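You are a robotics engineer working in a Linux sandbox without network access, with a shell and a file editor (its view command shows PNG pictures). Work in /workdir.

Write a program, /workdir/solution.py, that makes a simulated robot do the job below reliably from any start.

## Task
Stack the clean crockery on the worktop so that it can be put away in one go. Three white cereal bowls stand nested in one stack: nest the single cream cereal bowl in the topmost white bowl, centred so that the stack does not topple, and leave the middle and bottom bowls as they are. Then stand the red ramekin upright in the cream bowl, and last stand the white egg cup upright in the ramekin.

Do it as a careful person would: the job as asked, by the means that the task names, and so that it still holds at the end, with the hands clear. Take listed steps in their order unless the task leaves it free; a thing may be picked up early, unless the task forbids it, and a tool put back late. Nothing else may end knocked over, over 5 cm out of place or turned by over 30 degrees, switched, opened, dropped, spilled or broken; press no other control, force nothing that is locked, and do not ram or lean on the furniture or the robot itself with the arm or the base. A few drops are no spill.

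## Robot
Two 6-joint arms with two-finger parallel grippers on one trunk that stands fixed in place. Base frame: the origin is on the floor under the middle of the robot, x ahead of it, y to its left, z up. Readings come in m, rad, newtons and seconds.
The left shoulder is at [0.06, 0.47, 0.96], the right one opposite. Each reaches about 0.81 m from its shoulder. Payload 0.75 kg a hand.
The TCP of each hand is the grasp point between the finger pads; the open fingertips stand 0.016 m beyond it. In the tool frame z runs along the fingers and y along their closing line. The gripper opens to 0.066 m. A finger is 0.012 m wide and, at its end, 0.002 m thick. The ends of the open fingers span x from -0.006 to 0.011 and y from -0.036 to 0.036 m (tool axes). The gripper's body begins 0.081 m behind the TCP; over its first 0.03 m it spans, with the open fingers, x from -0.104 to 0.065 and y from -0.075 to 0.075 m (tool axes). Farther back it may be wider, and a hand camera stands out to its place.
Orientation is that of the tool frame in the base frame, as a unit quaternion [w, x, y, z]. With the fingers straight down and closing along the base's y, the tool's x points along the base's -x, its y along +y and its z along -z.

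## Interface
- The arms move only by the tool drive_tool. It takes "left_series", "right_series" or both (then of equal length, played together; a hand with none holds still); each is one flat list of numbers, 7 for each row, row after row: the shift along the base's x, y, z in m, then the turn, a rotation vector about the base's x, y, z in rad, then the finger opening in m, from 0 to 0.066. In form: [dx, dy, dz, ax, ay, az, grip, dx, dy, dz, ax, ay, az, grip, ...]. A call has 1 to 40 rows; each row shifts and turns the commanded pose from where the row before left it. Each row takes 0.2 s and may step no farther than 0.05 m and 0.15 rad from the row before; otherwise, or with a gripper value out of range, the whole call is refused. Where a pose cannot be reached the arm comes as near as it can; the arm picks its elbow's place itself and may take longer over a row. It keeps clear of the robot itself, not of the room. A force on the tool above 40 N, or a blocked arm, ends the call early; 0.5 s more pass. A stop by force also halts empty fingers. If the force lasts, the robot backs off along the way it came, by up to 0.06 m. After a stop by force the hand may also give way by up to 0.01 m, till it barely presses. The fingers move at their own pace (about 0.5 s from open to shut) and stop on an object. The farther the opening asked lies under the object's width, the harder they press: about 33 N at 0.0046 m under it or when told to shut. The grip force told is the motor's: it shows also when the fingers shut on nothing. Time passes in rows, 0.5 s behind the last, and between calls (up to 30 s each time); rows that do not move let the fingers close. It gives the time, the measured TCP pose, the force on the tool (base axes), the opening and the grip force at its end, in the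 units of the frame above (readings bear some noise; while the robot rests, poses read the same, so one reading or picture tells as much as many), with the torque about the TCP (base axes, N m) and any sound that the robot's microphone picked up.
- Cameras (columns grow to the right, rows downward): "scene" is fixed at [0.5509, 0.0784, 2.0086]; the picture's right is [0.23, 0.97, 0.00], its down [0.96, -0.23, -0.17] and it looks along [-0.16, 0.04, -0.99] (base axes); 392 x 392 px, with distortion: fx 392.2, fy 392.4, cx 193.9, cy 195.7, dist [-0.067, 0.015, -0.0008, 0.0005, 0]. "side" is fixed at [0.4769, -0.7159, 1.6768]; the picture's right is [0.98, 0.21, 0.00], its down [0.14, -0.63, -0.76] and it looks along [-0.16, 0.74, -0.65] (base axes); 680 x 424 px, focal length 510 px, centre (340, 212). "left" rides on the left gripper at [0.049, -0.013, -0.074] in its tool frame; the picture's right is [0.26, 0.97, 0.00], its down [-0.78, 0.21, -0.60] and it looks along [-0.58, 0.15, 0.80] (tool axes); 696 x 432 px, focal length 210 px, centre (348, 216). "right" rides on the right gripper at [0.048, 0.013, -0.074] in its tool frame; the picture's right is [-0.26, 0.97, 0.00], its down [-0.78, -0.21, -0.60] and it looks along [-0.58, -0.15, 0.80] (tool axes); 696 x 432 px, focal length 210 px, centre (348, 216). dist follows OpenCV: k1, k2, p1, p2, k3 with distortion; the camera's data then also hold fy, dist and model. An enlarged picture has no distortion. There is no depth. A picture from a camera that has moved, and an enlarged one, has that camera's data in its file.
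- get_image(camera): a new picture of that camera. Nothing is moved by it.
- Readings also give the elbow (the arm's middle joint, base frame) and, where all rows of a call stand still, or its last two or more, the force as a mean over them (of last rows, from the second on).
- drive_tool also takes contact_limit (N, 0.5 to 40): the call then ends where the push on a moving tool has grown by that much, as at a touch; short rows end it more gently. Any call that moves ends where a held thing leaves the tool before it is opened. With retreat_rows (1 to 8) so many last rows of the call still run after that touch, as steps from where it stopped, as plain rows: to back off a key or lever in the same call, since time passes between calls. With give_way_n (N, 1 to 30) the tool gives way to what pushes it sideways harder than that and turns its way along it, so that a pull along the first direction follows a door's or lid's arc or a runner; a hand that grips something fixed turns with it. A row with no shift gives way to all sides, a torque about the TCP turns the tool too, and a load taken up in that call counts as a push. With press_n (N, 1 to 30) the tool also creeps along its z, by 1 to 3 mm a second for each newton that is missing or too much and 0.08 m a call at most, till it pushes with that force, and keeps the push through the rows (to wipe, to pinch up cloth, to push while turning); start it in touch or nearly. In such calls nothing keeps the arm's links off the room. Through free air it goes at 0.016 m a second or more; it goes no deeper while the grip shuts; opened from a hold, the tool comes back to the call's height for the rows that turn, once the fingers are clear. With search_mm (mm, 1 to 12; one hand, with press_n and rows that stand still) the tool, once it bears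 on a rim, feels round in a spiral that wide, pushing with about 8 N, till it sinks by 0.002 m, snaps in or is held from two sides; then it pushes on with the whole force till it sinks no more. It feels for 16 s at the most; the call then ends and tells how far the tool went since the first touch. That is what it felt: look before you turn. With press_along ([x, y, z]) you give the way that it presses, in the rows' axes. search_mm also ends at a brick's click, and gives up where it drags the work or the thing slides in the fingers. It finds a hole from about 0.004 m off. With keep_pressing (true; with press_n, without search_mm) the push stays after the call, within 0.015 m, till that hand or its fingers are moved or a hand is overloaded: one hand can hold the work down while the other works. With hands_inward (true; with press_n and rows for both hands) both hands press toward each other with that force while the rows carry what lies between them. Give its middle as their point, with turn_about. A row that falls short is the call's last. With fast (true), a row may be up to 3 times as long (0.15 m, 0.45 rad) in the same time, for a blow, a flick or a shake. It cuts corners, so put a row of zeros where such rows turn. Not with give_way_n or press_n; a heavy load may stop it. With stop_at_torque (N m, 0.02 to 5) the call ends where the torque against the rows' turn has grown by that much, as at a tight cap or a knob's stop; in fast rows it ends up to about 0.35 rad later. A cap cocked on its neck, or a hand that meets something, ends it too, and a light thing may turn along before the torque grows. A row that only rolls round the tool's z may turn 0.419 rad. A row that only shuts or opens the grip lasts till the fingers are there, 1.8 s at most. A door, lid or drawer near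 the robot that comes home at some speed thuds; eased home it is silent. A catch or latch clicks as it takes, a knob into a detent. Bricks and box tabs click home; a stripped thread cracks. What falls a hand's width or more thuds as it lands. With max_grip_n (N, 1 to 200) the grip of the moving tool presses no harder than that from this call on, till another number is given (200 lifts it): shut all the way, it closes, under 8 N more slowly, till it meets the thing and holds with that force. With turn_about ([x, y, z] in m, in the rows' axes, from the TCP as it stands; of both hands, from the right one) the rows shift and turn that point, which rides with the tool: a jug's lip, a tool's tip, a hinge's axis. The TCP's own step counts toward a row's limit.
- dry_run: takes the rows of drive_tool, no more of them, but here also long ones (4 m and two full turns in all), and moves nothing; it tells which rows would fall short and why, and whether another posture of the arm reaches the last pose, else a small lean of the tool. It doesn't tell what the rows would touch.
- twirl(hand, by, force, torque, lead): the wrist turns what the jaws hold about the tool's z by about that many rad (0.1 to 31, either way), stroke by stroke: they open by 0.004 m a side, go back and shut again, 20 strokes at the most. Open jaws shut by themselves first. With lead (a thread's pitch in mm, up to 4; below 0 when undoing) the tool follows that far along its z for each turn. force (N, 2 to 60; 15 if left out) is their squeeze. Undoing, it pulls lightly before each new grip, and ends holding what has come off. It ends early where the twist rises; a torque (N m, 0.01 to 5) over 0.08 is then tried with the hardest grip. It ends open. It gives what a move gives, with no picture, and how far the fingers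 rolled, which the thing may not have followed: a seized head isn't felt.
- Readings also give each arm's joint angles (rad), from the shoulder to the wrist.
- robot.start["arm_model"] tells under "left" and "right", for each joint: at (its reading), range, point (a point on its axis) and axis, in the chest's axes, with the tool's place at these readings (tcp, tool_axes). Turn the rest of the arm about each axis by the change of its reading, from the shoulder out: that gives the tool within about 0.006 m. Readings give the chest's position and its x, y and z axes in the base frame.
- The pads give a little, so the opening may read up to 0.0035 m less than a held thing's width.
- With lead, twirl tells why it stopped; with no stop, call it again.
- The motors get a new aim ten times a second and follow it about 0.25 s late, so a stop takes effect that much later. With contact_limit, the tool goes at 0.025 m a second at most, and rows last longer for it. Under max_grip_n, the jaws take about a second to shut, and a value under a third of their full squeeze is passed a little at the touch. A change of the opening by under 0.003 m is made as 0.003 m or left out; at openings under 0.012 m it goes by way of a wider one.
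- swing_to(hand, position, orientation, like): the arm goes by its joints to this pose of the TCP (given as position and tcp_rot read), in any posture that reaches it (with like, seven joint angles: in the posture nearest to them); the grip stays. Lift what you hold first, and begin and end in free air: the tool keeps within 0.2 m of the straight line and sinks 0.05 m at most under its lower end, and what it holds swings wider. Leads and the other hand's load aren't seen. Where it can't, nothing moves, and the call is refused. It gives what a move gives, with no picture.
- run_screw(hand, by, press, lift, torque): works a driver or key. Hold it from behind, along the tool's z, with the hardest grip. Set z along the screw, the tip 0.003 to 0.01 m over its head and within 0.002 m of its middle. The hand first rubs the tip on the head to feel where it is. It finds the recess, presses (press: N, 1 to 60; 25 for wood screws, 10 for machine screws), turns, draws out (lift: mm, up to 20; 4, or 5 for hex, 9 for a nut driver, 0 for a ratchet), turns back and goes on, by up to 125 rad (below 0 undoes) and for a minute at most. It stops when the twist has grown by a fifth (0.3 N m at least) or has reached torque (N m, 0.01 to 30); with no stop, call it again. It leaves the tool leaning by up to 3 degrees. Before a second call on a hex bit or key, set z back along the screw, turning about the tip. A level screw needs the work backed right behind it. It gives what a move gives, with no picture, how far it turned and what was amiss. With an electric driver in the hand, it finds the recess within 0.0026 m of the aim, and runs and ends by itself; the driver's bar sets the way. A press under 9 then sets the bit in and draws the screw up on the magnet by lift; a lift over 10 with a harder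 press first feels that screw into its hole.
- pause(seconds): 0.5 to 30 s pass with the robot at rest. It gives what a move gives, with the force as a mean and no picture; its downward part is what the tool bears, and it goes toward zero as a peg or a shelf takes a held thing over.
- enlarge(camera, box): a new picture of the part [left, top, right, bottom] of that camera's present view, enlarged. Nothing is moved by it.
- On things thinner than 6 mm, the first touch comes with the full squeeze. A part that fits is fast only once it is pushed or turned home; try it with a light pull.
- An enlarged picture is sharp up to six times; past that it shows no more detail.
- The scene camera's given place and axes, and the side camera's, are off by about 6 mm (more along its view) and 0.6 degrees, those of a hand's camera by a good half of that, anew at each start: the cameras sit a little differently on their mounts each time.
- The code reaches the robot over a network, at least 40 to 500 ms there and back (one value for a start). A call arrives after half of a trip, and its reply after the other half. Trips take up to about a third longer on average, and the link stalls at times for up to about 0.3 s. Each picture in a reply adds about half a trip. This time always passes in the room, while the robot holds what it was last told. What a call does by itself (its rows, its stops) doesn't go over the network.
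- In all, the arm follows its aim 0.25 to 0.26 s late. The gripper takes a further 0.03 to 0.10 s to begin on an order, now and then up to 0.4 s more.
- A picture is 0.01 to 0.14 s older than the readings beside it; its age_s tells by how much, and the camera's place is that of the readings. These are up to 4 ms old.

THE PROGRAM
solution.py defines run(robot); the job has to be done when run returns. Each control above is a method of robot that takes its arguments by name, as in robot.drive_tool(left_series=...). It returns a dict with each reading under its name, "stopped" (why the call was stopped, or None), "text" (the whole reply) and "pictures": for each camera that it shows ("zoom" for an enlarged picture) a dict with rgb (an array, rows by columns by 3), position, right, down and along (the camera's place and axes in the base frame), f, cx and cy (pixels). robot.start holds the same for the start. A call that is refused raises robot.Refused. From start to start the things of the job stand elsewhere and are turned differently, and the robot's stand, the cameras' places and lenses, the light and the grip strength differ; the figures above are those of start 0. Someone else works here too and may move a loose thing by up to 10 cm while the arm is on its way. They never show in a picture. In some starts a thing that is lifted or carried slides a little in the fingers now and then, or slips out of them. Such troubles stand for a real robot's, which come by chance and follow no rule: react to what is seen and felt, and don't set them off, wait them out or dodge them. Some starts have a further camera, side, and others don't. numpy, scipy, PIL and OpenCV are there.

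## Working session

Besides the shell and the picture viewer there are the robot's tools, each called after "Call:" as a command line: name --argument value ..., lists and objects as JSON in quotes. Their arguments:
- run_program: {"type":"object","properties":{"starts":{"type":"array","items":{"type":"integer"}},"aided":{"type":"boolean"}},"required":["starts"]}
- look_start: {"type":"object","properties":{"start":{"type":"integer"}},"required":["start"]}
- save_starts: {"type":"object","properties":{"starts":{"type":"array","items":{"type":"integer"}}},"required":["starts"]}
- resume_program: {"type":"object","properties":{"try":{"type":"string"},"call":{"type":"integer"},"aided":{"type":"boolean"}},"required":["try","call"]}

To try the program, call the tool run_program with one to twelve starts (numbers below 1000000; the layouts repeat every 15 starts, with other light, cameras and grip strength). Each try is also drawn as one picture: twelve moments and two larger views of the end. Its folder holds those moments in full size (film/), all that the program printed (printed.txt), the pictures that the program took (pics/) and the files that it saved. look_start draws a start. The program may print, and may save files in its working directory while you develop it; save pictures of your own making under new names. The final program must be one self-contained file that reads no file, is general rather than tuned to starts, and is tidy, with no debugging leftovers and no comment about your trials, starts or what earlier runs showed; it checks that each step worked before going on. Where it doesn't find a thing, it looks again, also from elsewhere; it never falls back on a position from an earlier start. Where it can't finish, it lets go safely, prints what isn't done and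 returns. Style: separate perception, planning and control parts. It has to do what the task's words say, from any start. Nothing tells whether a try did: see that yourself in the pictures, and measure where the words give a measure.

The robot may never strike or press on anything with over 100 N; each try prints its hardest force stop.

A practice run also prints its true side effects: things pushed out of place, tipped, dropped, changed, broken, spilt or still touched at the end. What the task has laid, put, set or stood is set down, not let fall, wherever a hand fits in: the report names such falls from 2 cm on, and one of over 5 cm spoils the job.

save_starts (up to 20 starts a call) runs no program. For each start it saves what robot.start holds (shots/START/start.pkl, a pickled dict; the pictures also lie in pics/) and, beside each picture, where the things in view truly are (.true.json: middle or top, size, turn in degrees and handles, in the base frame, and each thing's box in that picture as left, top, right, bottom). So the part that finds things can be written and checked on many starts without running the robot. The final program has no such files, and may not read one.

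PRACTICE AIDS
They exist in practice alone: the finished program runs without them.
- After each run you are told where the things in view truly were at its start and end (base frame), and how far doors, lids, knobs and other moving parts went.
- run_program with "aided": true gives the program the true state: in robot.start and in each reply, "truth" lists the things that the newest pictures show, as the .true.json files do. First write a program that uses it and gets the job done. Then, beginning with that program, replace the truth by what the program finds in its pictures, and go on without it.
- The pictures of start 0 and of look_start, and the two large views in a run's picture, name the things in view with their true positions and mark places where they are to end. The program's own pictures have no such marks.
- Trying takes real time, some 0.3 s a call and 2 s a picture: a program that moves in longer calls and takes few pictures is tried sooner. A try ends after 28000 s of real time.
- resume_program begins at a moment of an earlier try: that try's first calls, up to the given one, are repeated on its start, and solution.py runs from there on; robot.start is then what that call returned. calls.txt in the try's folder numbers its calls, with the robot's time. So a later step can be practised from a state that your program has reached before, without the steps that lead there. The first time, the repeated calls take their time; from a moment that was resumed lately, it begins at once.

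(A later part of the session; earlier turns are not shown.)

View /workdir/runs/005_start4/film.png

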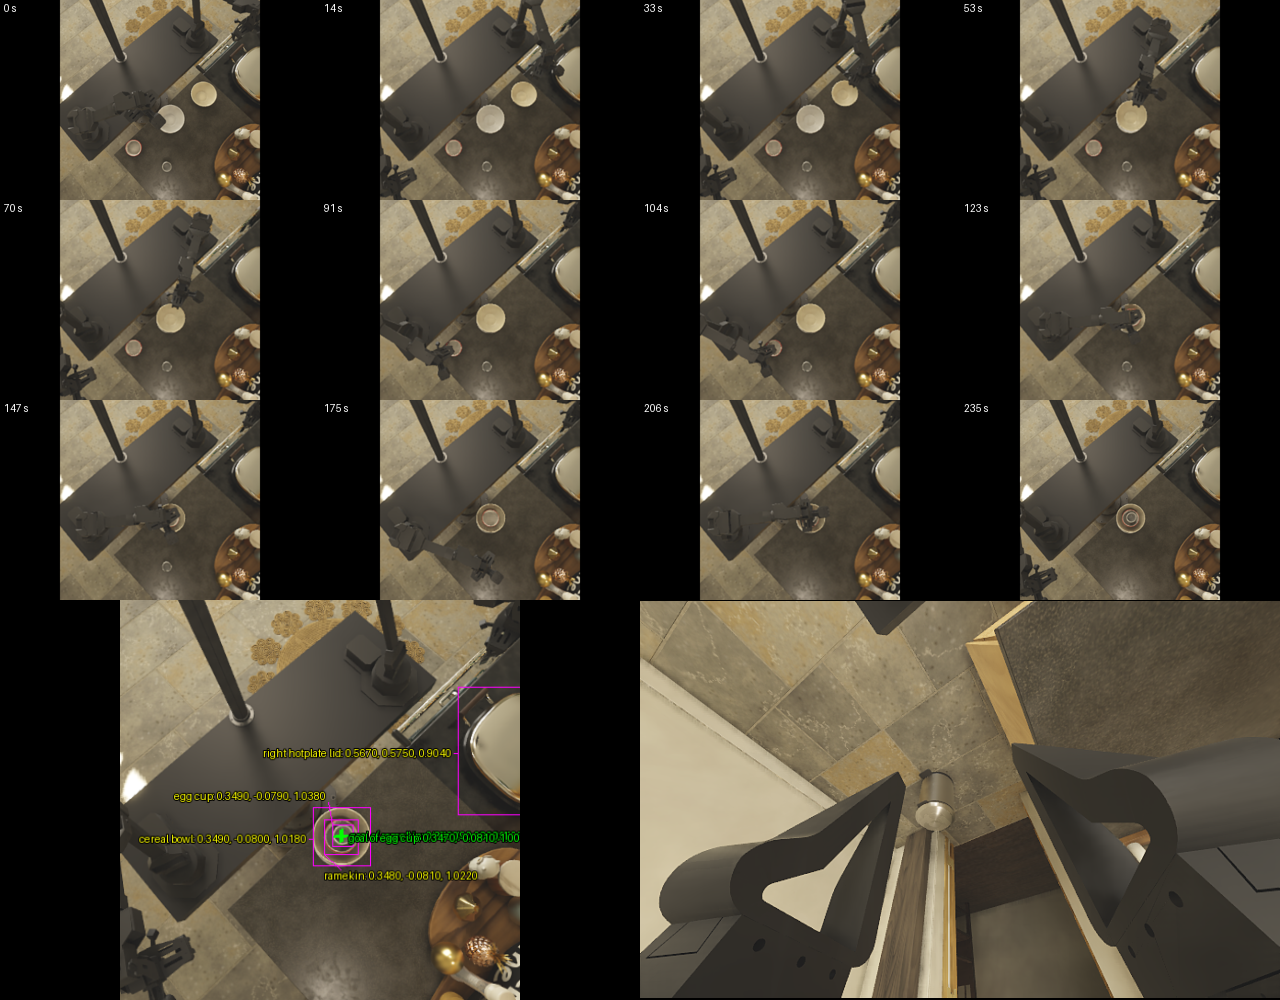

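```bash
cd /workdir; cat runs/005_start4/dev.txt | cut -c1-210
```

```text
   #1 t2 l rows 6 d [-13.9  70.6  11.2] [ 0.8 -5.5 17.1] g66 -> [ 289.4  540.  1167. ] gap 65.9 f 0 F [10.  2. 10.]  
   #2 t7 r rows 15 d [  42.7 -382.8  -45.3] [ -0.5  -5.1 -17.3] g66 -> [ 288.9 -543.4 1171. ] gap 65.9 f 0 F [11. -3. 12.]  
>> t7 PICK cream bowl left cost 1.5 depth 18 skew -0
   #4 t14 l rows 14 d [  65.1 -281.3 -109.9] [-15.2  -0.6   1.9] g34 -> [ 352.9  257.7 1052.7] gap 34.0 f 0 F [13. -8.  6.]  
P2 locate True cream 1.00/94 fits 1 centre [384.7 172.3 943.9] moved [1.5 3.8 0. ] rise -1.8 twist [ 1.3 -2.  -0.3] TRUE [380. 169. 944.] tilt 0
   #6 t16 l rows 5 d [  7.4  -6.8 -41.9] [-1.6  2.2 -0.3] g34 -> [ 357.7  251.3 1021.1] gap 34.0 f 0 F [-0.  0.  7.]  
   #7 t18 l rows 5 d [  2.6  -0.6 -10.6] [0.8 1.5 0.2] g34 -> [ 359.4  251.2 1009. ] gap 34.0 f 0 F [-3.  0.  3.]  
   #8 t20 l rows 2 d [ 0.9 -0.5  1.5] [ 0.2  0.  -0.1] g34 -> [ 359.2  251.2 1008.1] gap 34.0 f 0 F [-10.   5.  -4.]  
   #9 t21 l rows 2 d [ 1.1 -0.5  2.4] [ 0.1 -0.1 -0.1] g34 -> [ 360.5  252.1 1009. ] gap 34.0 f 0 F [-12.   7.  -5.]  
   #10 t22 l rows 2 d [-0.2 -1.4  1.5] [-0.3 -0.   0.1] g34 -> [ 360.8  250.6 1010.6] gap 34.0 f 0 F [-10.   8.  -6.]  
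P3 locate True cream 0.96/99 fits 1 centre [384.6 172.  943.9] moved [-0.1 -0.3  0. ] rise -2.1 twist [ 1.4 -2.3 -0.3] TRUE [380. 169. 944.] tilt 0
   #12 t25 l rows 8 d [  2.3  -7.9 -33.8] [-0.1  0.1 -0.1] g34 -> [363.6 244.  981. ] gap 34.0 f 0 F [0. 1. 7.]  
   #13 t27 l rows 2 d [-0.3 -1.9 -4.1] [ 0.5  0.3 -0.3] g34 -> [363.1 241.5 976.8] gap 34.0 f 0 F [1. 1. 7.]  
P4 locate True cream 0.91/111 fits 1 centre [384.1 172.3 943.9] moved [-0.4  0.4  0. ] rise -2.0 twist [ 1.3 -2.4 -0.3] TRUE [380. 169. 944.] tilt 0
   #15 t29 l rows 3 d [0. 0. 0.] [0. 0. 0.] g0 -> [362.7 240.9 975.6] gap 3.4 f 22 F [-7.  5. -1.]  
P5 hold True cream 0.93/111 fits 1 centre [383.9 173.  943.9] tilt 0.3 slid [-1.2  1.  -1.9] [-0.2 -0.2  0.1] tip [48.3] TRUE [380. 170. 944.] tilt 0
   #17 t33 l rows 9 d [ 0.  0. 35.] [-0. -0.  0.] g0 -> [363.  241.6 997.7] gap 3.0 f 22 F [ -6.   3. -11.]  
   #18 t35 l rows 5 d [-0.3 -1.2 12.7] [-1.4 -1.4 -0.2] g0 -> [ 362.6  240.7 1002.6] gap 3.0 f 22 F [  3.  -1. -12.]  
P6 hold True cream 0.95/119 fits 2 centre [383.1 175.5 965.2] tilt 5.7 slid [-0.4  0.7 -0.4] [-4.2  0.1 -0.2] tip [48.1] TRUE [380. 172. 965.] tilt 5
   #20 t41 l rows 22 d [ -42.2 -257.9  140.4] [-12.4  -7.6  10.3] g0 -> [ 322.4  -20.7 1150.7] gap 3.0 f 22 F [-12.  24. -20.]  
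   #21 t42 l rows 3 d [-2.   2.9 -7.5] [-0.3  2.  -0.1] g0 -> [ 321.9  -23.8 1130.5] gap 3.0 f 22 F [ 12. -22.  11.]  
   #22 t45 l rows 6 d [-1.5  6.  12.7] [-1. -0.  0.] g0 -> [ 322.4  -20.5 1131.7] gap 3.2 f 21 F [  1.  -2. -12.]  
   #23 t46 l rows 5 d [-2.   2.7 11.5] [-1.  -1.2 -0.3] g0 -> [ 322.5  -18.5 1142.3] gap 3.2 f 22 F [  1.  -3. -11.]  
P7 hold True cream 0.95/111 fits 1 centre [ 358.   -85.2 1123. ] tilt 9.3 slid [ 0.1 -0.1  1.1] [-0.2 -0.2  0.1] tip [49.1] TRUE [ 354.  -89. 1127.] tilt 9
P7 locate True white 0.94/91 fits 1 centre [352.  -75.5 968.4] moved [-1.9  4.8  0. ] rise -0.3 twist [ 1.7 -1.3 -0.3] 
   #25 t50 l rows 9 d [ -4.1   6.3 -40.2] [ 7.   4.2 -0.2] g0 -> [ 314.4   -5.8 1123. ] gap 3.2 f 22 F [ 1. -0. -3.]  
   #26 t53 l rows 7 d [  4.   -6.6 -20.5] [2.3 1.4 0.2] g0 -> [ 317.    -9.7 1108.8] gap 3.2 f 22 F [-14.  25. -20.]  
   #27 t54 l rows 2 d [ 1.4 -2.7 -6.3] [0.3 0.4 0.1] g0 -> [ 318.   -11.7 1102.9] gap 3.2 f 22 F [-14.  25. -19.]  
P8 hold True cream 0.94/86 fits 1 centre [ 351.4  -75.1 1072.7] tilt 0.5 slid [ 0.  -0.  -0.6] [-0.3 -0.   0. ] tip [48.6] TRUE [ 347.  -80. 1075.] tilt 0
P8 locate True white 0.94/94 fits 1 centre [352.8 -74.1 968.4] moved [0.8 1.4 0. ] rise -0.1 twist [ 1.4 -1.  -0.5] 
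   #29 t57 l rows 8 d [  1.3   1.1 -31.1] [-0.5 -0.5  0.3] g0 -> [ 320.5  -14.7 1049.6] gap 3.2 f 21 F [ 14. -29.   7.]  
   #30 t60 l rows 7 d [-1.3  3.6 22.2] [-2.1 -1.6 -0.1] g0 -> [ 320.8  -11.5 1068.8] gap 3.2 f 22 F [  7. -11.  -4.]  
   #31 t61 l rows 2 d [-1.6  0.4  3. ] [-0.1  0.3 -0.2] g0 -> [ 319.2  -11.1 1070.2] gap 3.2 f 22 F [  2.  -5. -10.]  
P9 hold True cream 0.95/83 fits 1 centre [ 353.3  -74.8 1041.3] tilt 0.1 slid [ 0.1  0.  -0. ] [ 0.  0. -0.] tip [48.5] TRUE [ 349.  -80. 1044.] tilt 1
P9 locate True white 0.94/86 fits 1 centre [352.6 -74.1 968.4] moved [-0.2 -0.   0. ] rise -0.1 twist [ 1.2 -0.7 -0.4] 
   #33 t64 l rows 5 d [ -0.7   0.7 -11.9] [-0.1 -0.3  0. ] g0 -> [ 318.4   -9.7 1063.2] gap 3.2 f 22 F [ 15. -27.   7.]  
   #34 t65 l rows 2 d [ 0.7 -1.5 -4.5] [ 0.1 -0.2  0. ] g0 -> [ 319.3  -10.8 1058. ] gap 3.2 f 22 F [ 15. -26.   6.]  
P10 hold True cream 0.96/82 fits 1 centre [ 352.9  -74.5 1029.4] tilt 0.2 slid [ 0.  0. -0.] [-0.  0. -0.] tip [48.5] TRUE [ 349.  -80. 1032.] tilt 2
P10 locate True white 0.95/96 fits 1 centre [352.6 -73.9 968.4] moved [-0.   0.2  0. ] rise -0.1 twist [ 1.1 -0.6 -0.4] 
   #36 t68 l rows 3 d [-0.3  0.5 -8.5] [0.2 0.1 0.1] g0 -> [ 318.9  -10.3 1050. ] gap 3.2 f 22 F [ 15. -26.   5.]  
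P11 hold True cream 0.90/81 fits 1 centre [ 352.6  -73.8 1021.3] tilt 0.1 slid [-0.  -0.1 -0. ] [-0.  0. -0.] tip [48.5] TRUE [ 349.  -80. 1024.] tilt 2
P11 locate True white 0.94/94 fits 1 centre [352.7 -73.6 968.4] moved [0.1 0.2 0. ] rise -0.2 twist [ 1.1 -0.6 -0.5] 
   #38 t70 l rows 3 d [0. 0. 0.] [0. 0. 0.] g14 -> [ 319.3   -9.5 1058.6] gap 14.3 f 0 F [ 6. -9. -1.]  
   #40 t74 l rows 9 d [-4.4  7.7 33.9] [ 0.  0. -0.] g14 -> [ 314.1   -3.5 1088.4] gap 14.3 f 0 F [ 2. -4. -7.]  
P13 locate True cream 0.99/77 white 0.97/102 fits 1 centre [ 353.1  -74.5 1017.4] moved [ 0.4 -0.8  0. ] rise 2.2 twist [ 1.4 -1.4 -0.4] TRUE [ 349.  -80. 1018.] tilt 0
   #42 t77 l rows 5 d [ 0.  0. 40.] [-0.3 -0.2  0. ] g14 -> [ 311.5    0.3 1149.7] gap 14.3 f 0 F [-12.  22. -17.]  
   #43 t79 l rows 7 d [  2.8  -4.3 -20.9] [1.9 1.  0.1] g14 -> [ 313.4   -2.8 1134. ] gap 14.3 f 0 F [ 1. -4.  8.]  
P14 locate True cream 0.99/85 white 0.92/92 fits 1 centre [ 352.7  -74.7 1017.4] moved [-0.4 -0.2  0. ] rise 2.1 twist [ 1.4 -1.1 -0.4] TRUE [ 349.  -80. 1018.] tilt 0
   #45 t85 l rows 20 d [-27.1 543.5  35.6] [23.1  2.8 -8.9] g14 -> [ 293.8  540.1 1166.9] gap 14.3 f 0 F [9. 2. 7.]  
>> t85 PICK ramekin right cost 3.2 depth 14 skew 0
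   #46 t88 r rows 11 d [  20.7  158.  -128.9] [ 5.2  2.8 -2.6] g34 -> [ 306.5 -383.1 1039.7] gap 34.0 f 0 F [12.  4.  6.]  
P15 locate True ramek 0.89/162 fits 1 centre [ 319.8 -336.4  933. ] moved [-3.  1.  0.] rise -0.1 twist [ 0.5  1.8 -0.2] TRUE [ 319. -333.  933.] tilt 0
   #48 t91 r rows 6 d [  1.8   2.9 -47.3] [ 1.1 -1.8  0.3] g34 -> [ 307.1 -382.3  996.2] gap 34.0 f 0 F [8. 3. 6.]  
   #49 t92 r rows 2 d [ 0.9  1.8 -3.8] [-0.2  0.3 -0.1] g34 -> [ 307.8 -381.4  995.4] gap 34.0 f 0 F [ 2. -1.  6.]  
   #50 t94 r rows 2 d [ 0.2  0.9 -3. ] [-0.2  0.6 -0.1] g34 -> [ 307.6 -380.5  994. ] gap 34.0 f 0 F [ 1. -0.  7.]  
   #51 t95 r rows 2 d [ 0.4  0.  -1.6] [-0.2  0.6  0.4] g34 -> [ 307.7 -380.3  991. ] gap 34.0 f 0 F [-1. -1.  5.]  
P16 locate True ramek 0.90/218 fits 1 centre [ 318.8 -334.7  933. ] moved [-1.   1.6  0. ] rise -0.2 twist [ 0.8  2.1 -0.3] TRUE [ 319. -333.  933.] tilt 0
   #53 t98 r rows 8 d [  0.3   4.3 -33.2] [-0.1 -0.4  0.2] g34 -> [ 309.2 -376.1  958.3] gap 34.0 f 0 F [ 1. -1.  8.]  
P17 locate True ramek 0.92/263 fits 1 centre [ 318.5 -333.5  933. ] moved [-0.3  1.3  0. ] rise -0.2 twist [ 1.2  2.2 -0.3] TRUE [ 319. -333.  933.] tilt 0
   #55 t100 r rows 2 d [-1.8  1.  -0.4] [-0.2 -0.6 -0.3] g34 -> [ 307.4 -374.8  954.4] gap 34.0 f 0 F [7. 1. 5.]  
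   #56 t102 r rows 2 d [ 0.3 -0.   3.2] [ 0.1 -0.6 -0.3] g34 -> [ 306.9 -374.3  954.1] gap 34.0 f 0 F [10.  3.  2.]  
   #57 t103 r rows 2 d [ 0.8 -0.5  3.5] [ 0.4 -0.7  0.2] g34 -> [ 306.9 -374.1  956.1] gap 34.0 f 0 F [9. 4. 1.]  
   #58 t104 r rows 2 d [ 0.8 -0.7  1.5] [ 0.2 -0.2  0.2] g34 -> [ 307.4 -375.6  957.6] gap 34.0 f 0 F [ 5.  4. -4.]  
P18 locate True ramek 0.89/271 fits 1 centre [ 318.1 -333.6  933. ] moved [-0.4 -0.1  0. ] rise -0.4 twist [ 1.4  2.2 -0.3] TRUE [ 319. -333.  933.] tilt 0
   #60 t107 r rows 3 d [0. 0. 0.] [0. 0. 0.] g0 -> [ 307.5 -376.   957.9] gap 4.0 f 22 F [8. 2. 0.]  
P19 hold True ramek 0.93/232 fits 1 centre [ 318.6 -335.6  934.6] tilt 1.9 slid [-0.7 -1.7 -0.1] [-2.  0.  0.] tip [31.6] TRUE [ 319. -335.  934.] tilt 2
   #62 t111 r rows 9 d [ 0.  0. 35.] [-0. -0. -0.] g0 -> [ 306.3 -376.1  987.6] gap 4.0 f 22 F [  2.   1. -11.]  
P20 hold True ramek 0.92/234 fits 1 centre [ 317.1 -335.8  964.3] tilt 1.6 slid [ 0. -0. -0.] [0.  0.1 0. ] tip [31.6] TRUE [ 318. -335.  964.] tilt 2
   #64 t117 r rows 23 d [ 35.5 261.8 150.8] [-0.2  0.3 -0.4] g0 -> [ 345.  -113.5 1145.1] gap 4.0 f 22 F [-15. -20. -19.]  
P21 hold True ramek 0.89/222 fits 1 centre [ 357.1  -72.6 1119. ] tilt 2.5 slid [-0.2  0.9  2.9] [-1.4 -0.5  0. ] tip [34.5] TRUE [ 357.  -80. 1121.] tilt 1
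P21 locate True cream 1.00/46 white 0.00/0 fits 1 centre [ 348.8  -75.6 1017.4] moved [-3.9 -0.9  0. ] rise -0.5 twist [ 1.   2.2 -0.3] TRUE [ 349.  -80. 1018.] tilt 0
   #66 t120 r rows 3 d [-7.5 -2.3 -3.5] [-1.1  2.3 -0.1] g0 -> [ 338.4 -115.  1142.4] gap 4.0 f 22 F [-10. -15. -14.]  
P22 hold True ramek 0.89/222 fits 1 centre [ 349.8  -75.2 1114.9] tilt 0.7 slid [-0.  -0.  -0.3] [ 0.1 -0.1 -0. ] tip [34.2] TRUE [ 350.  -82. 1117.] tilt 2
P22 locate True cream 1.00/43 white 0.00/0 fits 1 centre [ 348.8  -75.6 1017.4] moved [-0. -0.  0.] rise -0.4 twist [ 1.   2.2 -0.3] TRUE [ 349.  -80. 1018.] tilt 0
   #68 t123 r rows 9 d [ -0.5  -0.7 -41.2] [0.3 0.6 0.4] g0 -> [ 340.1 -111.5 1085.1] gap 4.0 f 22 F [15. 21.  9.]  
   #69 t125 r rows 6 d [-2.5 -4.5 15.9] [ 1.6 -1.3  0.3] g0 -> [ 337.5 -115.5 1100.3] gap 4.0 f 22 F [10. 14.  3.]  
P23 hold True ramek 0.86/220 fits 1 centre [ 348.5  -75.3 1073.1] tilt 0.3 slid [-0.1  0.1  0.3] [-0.1 -0.3 -0. ] tip [34.5] TRUE [ 348.  -82. 1076.] tilt 2
P23 locate True cream 1.00/54 white 0.00/0 fits 1 centre [ 348.5  -75.4 1017.4] moved [-0.3  0.3  0. ] rise 0.2 twist [ 1.2  2.  -0.3] TRUE [ 349.  -80. 1018.] tilt 0
   #71 t129 r rows 8 d [  0.1  -0.1 -29.6] [-0.2  0.3 -0.2] g0 -> [ 336.7 -116.6 1073.9] gap 4.0 f 22 F [ 8. 11.  2.]  
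   #72 t130 r rows 2 d [ 0.6  0.8 -3.2] [-0.3  0.1 -0.2] g0 -> [ 336.7 -116.8 1071.8] gap 4.0 f 22 F [11. 16.  7.]  
P24 hold True ramek 0.83/220 fits 1 centre [ 347.5  -76.5 1045.2] tilt 0.3 slid [-0.  -0.  -0.3] [ 0.4 -0.2 -0. ] tip [34.2] TRUE [ 347.  -83. 1047.] tilt 2
P24 locate True cream 1.00/107 white 0.00/0 fits 1 centre [ 348.1  -75.3 1017.4] moved [-0.5  0.1  0. ] rise 0.3 twist [ 1.8  2.1 -0.3] TRUE [ 349.  -80. 1018.] tilt 0
   #74 t133 r rows 6 d [  0.5   1.2 -14.5] [-0.1 -0.4 -0.2] g0 -> [ 337.6 -115.7 1057.5] gap 4.0 f 22 F [12. 14.  6.]  
P25 hold True ramek 0.76/222 fits 1 centre [ 348.6  -75.6 1031.3] tilt 0.4 slid [ 0.  -0.  -0.2] [ 0.2 -0.1 -0. ] tip [34.] TRUE [ 349.  -82. 1033.] tilt 2
P25 locate True cream 1.00/116 white 0.00/0 fits 1 centre [ 347.9  -75.1 1017.4] moved [-0.2  0.2  0. ] rise 0.2 twist [ 2.   2.1 -0.4] TRUE [ 349.  -80. 1018.] tilt 0
   #76 t136 r rows 3 d [-0.6  0.2 -9.6] [ 0.2 -0.4  0.3] g0 -> [ 336.5 -115.5 1047.5] gap 4.0 f 22 F [13. 17.  7.]  
P26 hold True ramek 0.76/220 fits 1 centre [ 347.5  -75.1 1021.3] tilt 0.3 slid [ 0.  -0.  -0.1] [-0.2  0.  -0. ] tip [33.9] TRUE [ 348.  -81. 1023.] tilt 2
P26 locate True cream 0.99/122 white 0.00/0 fits 1 centre [ 348.   -75.1 1017.4] moved [0.1 0.  0. ] rise 0.5 twist [ 2.1  2.  -0.3] TRUE [ 349.  -80. 1018.] tilt 0
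   #78 t139 r rows 3 d [0. 0. 0.] [0. 0. 0.] g14 -> [ 336.7 -116.  1047.6] gap 14.1 f 0 F [10. 11.  3.]  
   #80 t142 r rows 9 d [-1.  -2.7 34.9] [-0. -0. -0.] g14 -> [ 334.9 -118.  1082.6] gap 14.1 f 0 F [-4. -5. -9.]  
P28 locate True ramek 0.82/196 fits 5 centre [ 348.1  -75.2 1019. ] moved [ 0.1 -0.   0. ] rise -0.2 twist [ 1.5  2.5 -0.4] TRUE [ 348.  -81. 1022.] tilt 2
   #82 t145 r rows 5 d [ 0.  0. 40.] [ 0. -0.  0.] g14 -> [ 332.9 -120.1 1134.4] gap 14.1 f 0 F [-14. -17. -16.]  
   #83 t147 r rows 5 d [  1.7   2.  -11.9] [-1.1  0.8 -0. ] g14 -> [ 334.6 -118.  1126.7] gap 14.1 f 0 F [1. 4. 8.]  
P29 locate True ramek 0.80/161 cream 1.00/94 fits 1 centre [ 347.7  -75.  1019. ] moved [-0.4  0.2  0. ] rise -0.2 twist [ 1.9  2.5 -0.4] TRUE [ 348.  -81. 1022.] tilt 2
>> t147 PICK egg cup right cost 0.3 depth 19 skew 20
   #85 t151 r rows 11 d [ 189.8 -152.8  -72.8] [ -7.6 -21.9  28. ] g66 -> [ 528.  -269.4 1033.1] gap 65.9 f 0 F [19. 10.  5.]  
   #86 t153 r rows 7 d [-3.5 -1.5 20.7] [ 1.  -2.7 -0.1] g66 -> [ 524.4 -272.2 1053.9] gap 65.9 f 0 F [13.  7.  3.]  
P30 locate True egg c 0.99/109 fits 3 centre [ 515.6 -265.5  941. ] moved [-8.4  5.4  0. ] rise -5.1 twist [ 2.   2.1 -0.4] TRUE [ 517. -269.  941.] tilt 0
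   #88 t156 r rows 6 d [ -8.3   6.9 -45.5] [-0.3  0.4 -0.1] g66 -> [ 514.8 -267.5 1012.1] gap 65.9 f 0 F [17.  8.  4.]  
   #89 t158 r rows 2 d [ 1.3  2.1 -3.4] [0.  0.3 0.1] g66 -> [ 515.  -266.3 1012.5] gap 65.9 f 0 F [ 3.  2. -1.]  
   #90 t159 r rows 2 d [ 1.1  0.9 -3.8] [-0.2  0.5  0. ] g66 -> [ 514.9 -265.9 1012.5] gap 65.9 f 0 F [6. 4. 4.]  
   #91 t160 r rows 2 d [ 1.2  0.5 -3.8] [-0.4  0.6  0.1] g66 -> [ 514.5 -265.2 1012.8] gap 65.9 f 0 F [-16.  -8.  -7.]  
   #92 t162 r rows 2 d [ 1.6 -0.2 -4.1] [-0.3  0.1  0.2] g66 -> [ 515.5 -265.  1009.2] gap 65.9 f 0 F [-12.  -7.  -4.]  
P31 locate True egg c 1.00/134 fits 1 centre [ 515.5 -265.3  941. ] moved [-0.1  0.2  0. ] rise -4.4 twist [ 1.9  2.3 -0.4] TRUE [ 517. -269.  941.] tilt 0
   #94 t165 r rows 9 d [ -0.1  -0.3 -36.3] [ 0.1 -0.3 -0. ] g66 -> [ 517.8 -264.1  977.8] gap 65.9 f 0 F [3. 2. 7.]  
   #95 t166 r rows 2 d [-1.8 -1.2 -4.8] [-0.3  0.8 -0.2] g66 -> [ 516.6 -264.8  972.9] gap 65.9 f 0 F [ 0. -2.  4.]  
P32 locate True egg c 1.00/166 fits 1 centre [ 515.4 -265.1  941. ] moved [-0.1  0.2  0. ] rise -4.0 twist [ 1.8  2.2 -0.4] TRUE [ 517. -269.  941.] tilt 0
   #97 t169 r rows 3 d [0. 0. 0.] [0. 0. 0.] g0 -> [ 515.8 -265.1  971.7] gap 46.4 f 22 F [-2. -1.  5.]  
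P33 hold True egg c 0.99/132 fits 1 centre [ 515.1 -265.4  940.7] tilt 0.2 slid [-0.8 -0.1 -0.6] [ 0.  -0.4  0. ] tip [42.2] TRUE [ 517. -269.  941.] tilt 0
   #99 t172 r rows 9 d [ 0.  0. 35.] [-0.  0. -0.] g0 -> [ 514.5 -265.1  991.3] gap 46.4 f 21 F [-8. -3. -8.]  
   #100 t175 r rows 6 d [ 1.2 -0.3 15.5] [ 0.6 -1.7  0.1] g0 -> [ 516.  -265.1  996.8] gap 46.4 f 22 F [ 1.  1. -8.]  
   #101 t176 r rows 3 d [-0.3 -0.3 10. ] [ 0.6 -1.2  0.1] g0 -> [ 516.6 -265.  1007.3] gap 46.4 f 22 F [ 1.  1. -8.]  
P34 hold True egg c 0.99/132 fits 1 centre [ 516.6 -265.   976.3] tilt 0.7 slid [-0.2  0.   0.1] [ 0.  -0.5  0. ] tip [42.2] TRUE [ 518. -269.  976.] tilt 1
   #103 t182 r rows 22 d [-168.7  190.4  153.2] [-0.6  0.7 39.8] g0 -> [ 353.6  -68.  1166.4] gap 46.4 f 22 F [ 7. 10.  4.]  
   #104 t184 r rows 3 d [-5.4 -6.6 -5.8] [-0.9 -0.4  0.5] g0 -> [ 347.7  -74.4 1161.9] gap 46.4 f 22 F [14. 20. 14.]  
P35 hold True egg c 0.91/80 fits 1 centre [ 347.9  -74.7 1130.9] tilt 0.3 slid [ 0.   0.1 -0.1] [ 0.  -0.2 -0. ] tip [42.1] TRUE [ 349.  -81. 1133.] tilt 1
P35 locate True ramek 0.63/115 cream 1.00/79 fits 5 centre [ 347.8  -73.7 1019. ] moved [0.1 1.2 0. ] rise -2.8 twist [ 1.7  1.9 -0.3] TRUE [ 348.  -81. 1022.] tilt 2
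   #106 t188 r rows 10 d [ -0.    1.1 -42.6] [-0.4  0.4 -0.4] g0 -> [ 346.2  -75.5 1119.8] gap 46.4 f 22 F [12. 18. 10.]  
   #107 t189 r rows 2 d [ 2.2  2.1 -0.5] [ 0.1  0.3 -0.3] g0 -> [ 346.   -75.4 1120. ] gap 46.4 f 22 F [-0.  0. -6.]  
   #108 t190 r rows 2 d [ 2.4  2.  -0.7] [-0.3  0.1  0. ] g0 -> [ 347.3  -74.8 1126.4] gap 46.4 f 21 F [ -8. -12. -12.]  
   #109 t192 r rows 3 d [ 1.1  1.4 -7.1] [-0.8  0.6  0.1] g0 -> [ 347.8  -74.9 1125.1] gap 46.4 f 22 F [-7. -9. -6.]  
   #110 t193 r rows 2 d [ 0.6  1.5 -5.8] [-0.5  0.4 -0.1] g0 -> [ 348.5  -73.7 1122.1] gap 46.4 f 22 F [-1. -2.  3.]  
   #111 t195 r rows 2 d [-0.1  0.3 -2.8] [-0.2  0.2  0. ] g0 -> [ 348.7  -73.4 1120.4] gap 46.4 f 21 F [ 0. -0.  4.]  
P36 hold True egg c 0.92/71 fits 1 centre [ 348.7  -73.6 1090.5] tilt 0.1 slid [-0.  0. -0.] [-0.   0.1  0. ] tip [42.1] TRUE [ 350.  -79. 1092.] tilt 0
P36 locate True ramek 0.74/200 fits 5 centre [ 348.   -73.7 1019. ] moved [0.2 0.  0. ] rise -2.4 twist [ 1.7  1.7 -0.3] TRUE [ 348.  -81. 1022.] tilt 2
   #113 t198 r rows 8 d [ -0.7  -0.1 -31.4] [-0.2  0.2 -0. ] g0 -> [ 349.5  -70.7 1080.7] gap 46.4 f 22 F [7. 9. 7.]  
   #114 t200 r rows 3 d [-0.9 -2.7  8.2] [ 0.7 -0.8 -0.2] g0 -> [ 350.5  -72.1 1079.6] gap 46.4 f 22 F [10. 16.  6.]  
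   #115 t202 r rows 3 d [-1.9 -1.3  9.3] [ 0.9 -0.7  0.3] g0 -> [ 348.3  -73.3 1085.9] gap 46.4 f 22 F [ 8. 11.  1.]  
   #116 t203 r rows 2 d [ 0.3 -0.1  3. ] [ 0.5 -0.2  0. ] g0 -> [ 347.9  -73.3 1089.3] gap 46.4 f 22 F [8. 9. 1.]  
P37 hold True egg c 0.97/72 fits 1 centre [ 348.4  -73.6 1060.2] tilt 0.2 slid [ 0. -0. -0.] [-0.1  0.1  0. ] tip [42.1] TRUE [ 350.  -79. 1061.] tilt 0
P37 locate False ramek 0.61/232 fits 5 centre [ 348.   -73.7 1019. ] moved [0. 0. 0.] rise -2.4 twist [ 1.7  1.7 -0.3] TRUE [ 348.  -81. 1022.] tilt 2
   #118 t206 r rows 5 d [ -0.3  -0.1 -13.8] [0.  0.2 0. ] g0 -> [ 347.5  -73.5 1078. ] gap 46.4 f 22 F [12. 18.  7.]  
   #119 t207 r rows 2 d [ 1.   0.2 -2.1] [-0.4 -0.1 -0. ] g0 -> [ 348.3  -74.  1077.8] gap 46.4 f 21 F [10. 15.  6.]  
   #120 t209 r rows 2 d [ 0.2  0.7 -1.9] [-0.3  0.1  0. ] g0 -> [ 348.5  -74.1 1077.9] gap 46.4 f 22 F [ 2.  1. -4.]  
   #121 t210 r rows 2 d [ 0.   0.8 -2. ] [-0.2  0.2  0. ] g0 -> [ 348.   -73.8 1078.1] gap 46.4 f 22 F [5. 8. 4.]  
   #122 t211 r rows 2 d [ 0.5  0.5 -2.2] [-0.2  0.2  0. ] g0 -> [ 347.6  -73.9 1078.3] gap 46.4 f 22 F [-0. -3. -4.]  
   #123 t213 r rows 2 d [ 0.9  0.6 -2.4] [-0.2  0.1 -0.1] g0 -> [ 347.2  -73.4 1078.4] gap 46.4 f 22 F [-6. -7. -6.]  
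   #124 t214 r rows 2 d [ 1.3  0.1 -2.5] [-0.5 -0.  -0. ] g0 -> [ 349.1  -75.5 1078.5] gap 46.4 f 22 F [-11. -16. -10.]  
P38 hold True egg c 0.98/56 fits 1 centre [ 349.3  -75.8 1049.1] tilt 0.3 slid [ 0.  -0.2  0.1] [-0.   0.1  0. ] tip [42.1] TRUE [ 351.  -81. 1050.] tilt 0
P38 locate True ramek 0.65/250 fits 5 centre [ 347.8  -73.8 1019. ] moved [-0.2 -0.1  0. ] rise -3.8 twist [ 1.9  1.7 -0.3] TRUE [ 348.  -81. 1022.] tilt 2
   #126 t216 r rows 2 d [-1.4  2.  -1.3] [-0.   0.1 -0. ] g0 -> [ 348.   -73.7 1077.9] gap 46.4 f 22 F [-6. -7. -2.]  
P39 hold True egg c 0.97/48 fits 1 centre [ 348.1  -74.3 1047. ] tilt 0.1 slid [-0. -0. -0.] [-0. -0.  0.] tip [42.1] TRUE [ 349.  -80. 1049.] tilt 0
P39 locate True ramek 0.65/249 fits 5 centre [ 347.8  -73.7 1019. ] moved [-0.   0.1  0. ] rise -3.7 twist [ 1.8  1.3 -0.3] TRUE [ 348.  -81. 1022.] tilt 2
   #128 t219 r rows 3 d [-0.2  0.5 -9.6] [-0.3  0.5 -0.1] g0 -> [ 347.8  -72.  1072.3] gap 46.4 f 22 F [2. 2. 7.]  
   #129 t221 r rows 2 d [ 0.4 -1.3 -4. ] [-0.4  0.1 -0.2] g0 -> [ 347.6  -72.8 1067.4] gap 46.4 f 22 F [ 3.  6. 10.]  
P40 hold True egg c 0.92/41 fits 1 centre [ 347.7  -73.2 1036.6] tilt 0.7 slid [ 0.2 -0.  -0.2] [ 0.1  0.9 -0. ] tip [42.1] TRUE [ 349.  -79. 1039.] tilt 2
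P40 locate True ramek 0.73/232 cream 0.42/152 fits 5 centre [ 347.6  -73.6 1019. ] moved [-0.2  0.1  0. ] rise -4.0 twist [ 2.1  0.5 -0.3] TRUE [ 348.  -81. 1022.] tilt 2
   #131 t224 r rows 3 d [0. 0. 0.] [0. 0. 0.] g60 -> [ 347.5  -73.1 1065. ] gap 60.2 f 0 F [1. 2. 4.]  
   #133 t227 r rows 8 d [ 0.  0. 35.] [0. 0. 0.] g60 -> [ 347.3  -73.1 1098.1] gap 60.2 f 0 F [-10. -16. -11.]  
P42 locate True egg c 0.97/45 fits 3 centre [ 348.8  -72.2 1034.5] moved [1.2 1.4 0. ] rise -5.0 twist [ 1.8  0.4 -0.3] TRUE [ 349.  -79. 1038.] tilt 2
   #135 t230 r rows 5 d [ 0.  0. 40.] [-0.  0. -0.] g60 -> [ 347.7  -72.7 1138.7] gap 60.2 f 0 F [-12. -17. -15.]  
P43 locate True egg c 0.94/37 fits 3 centre [ 350.1  -70.9 1034.5] moved [1.3 1.3 0. ] rise -5.4 twist [ 1.9  0.3 -0.3] TRUE [ 349.  -79. 1038.] tilt 2
   #137 t235 r rows 17 d [ -61.6 -467.3   30.5] [ -2.1  14.4 -67.4] g60 -> [ 291.2 -540.  1172.1] gap 60.2 f 0 F [12. -2.  9.]  
>> end t235 calls 138 pictures 43 cpu 16
```

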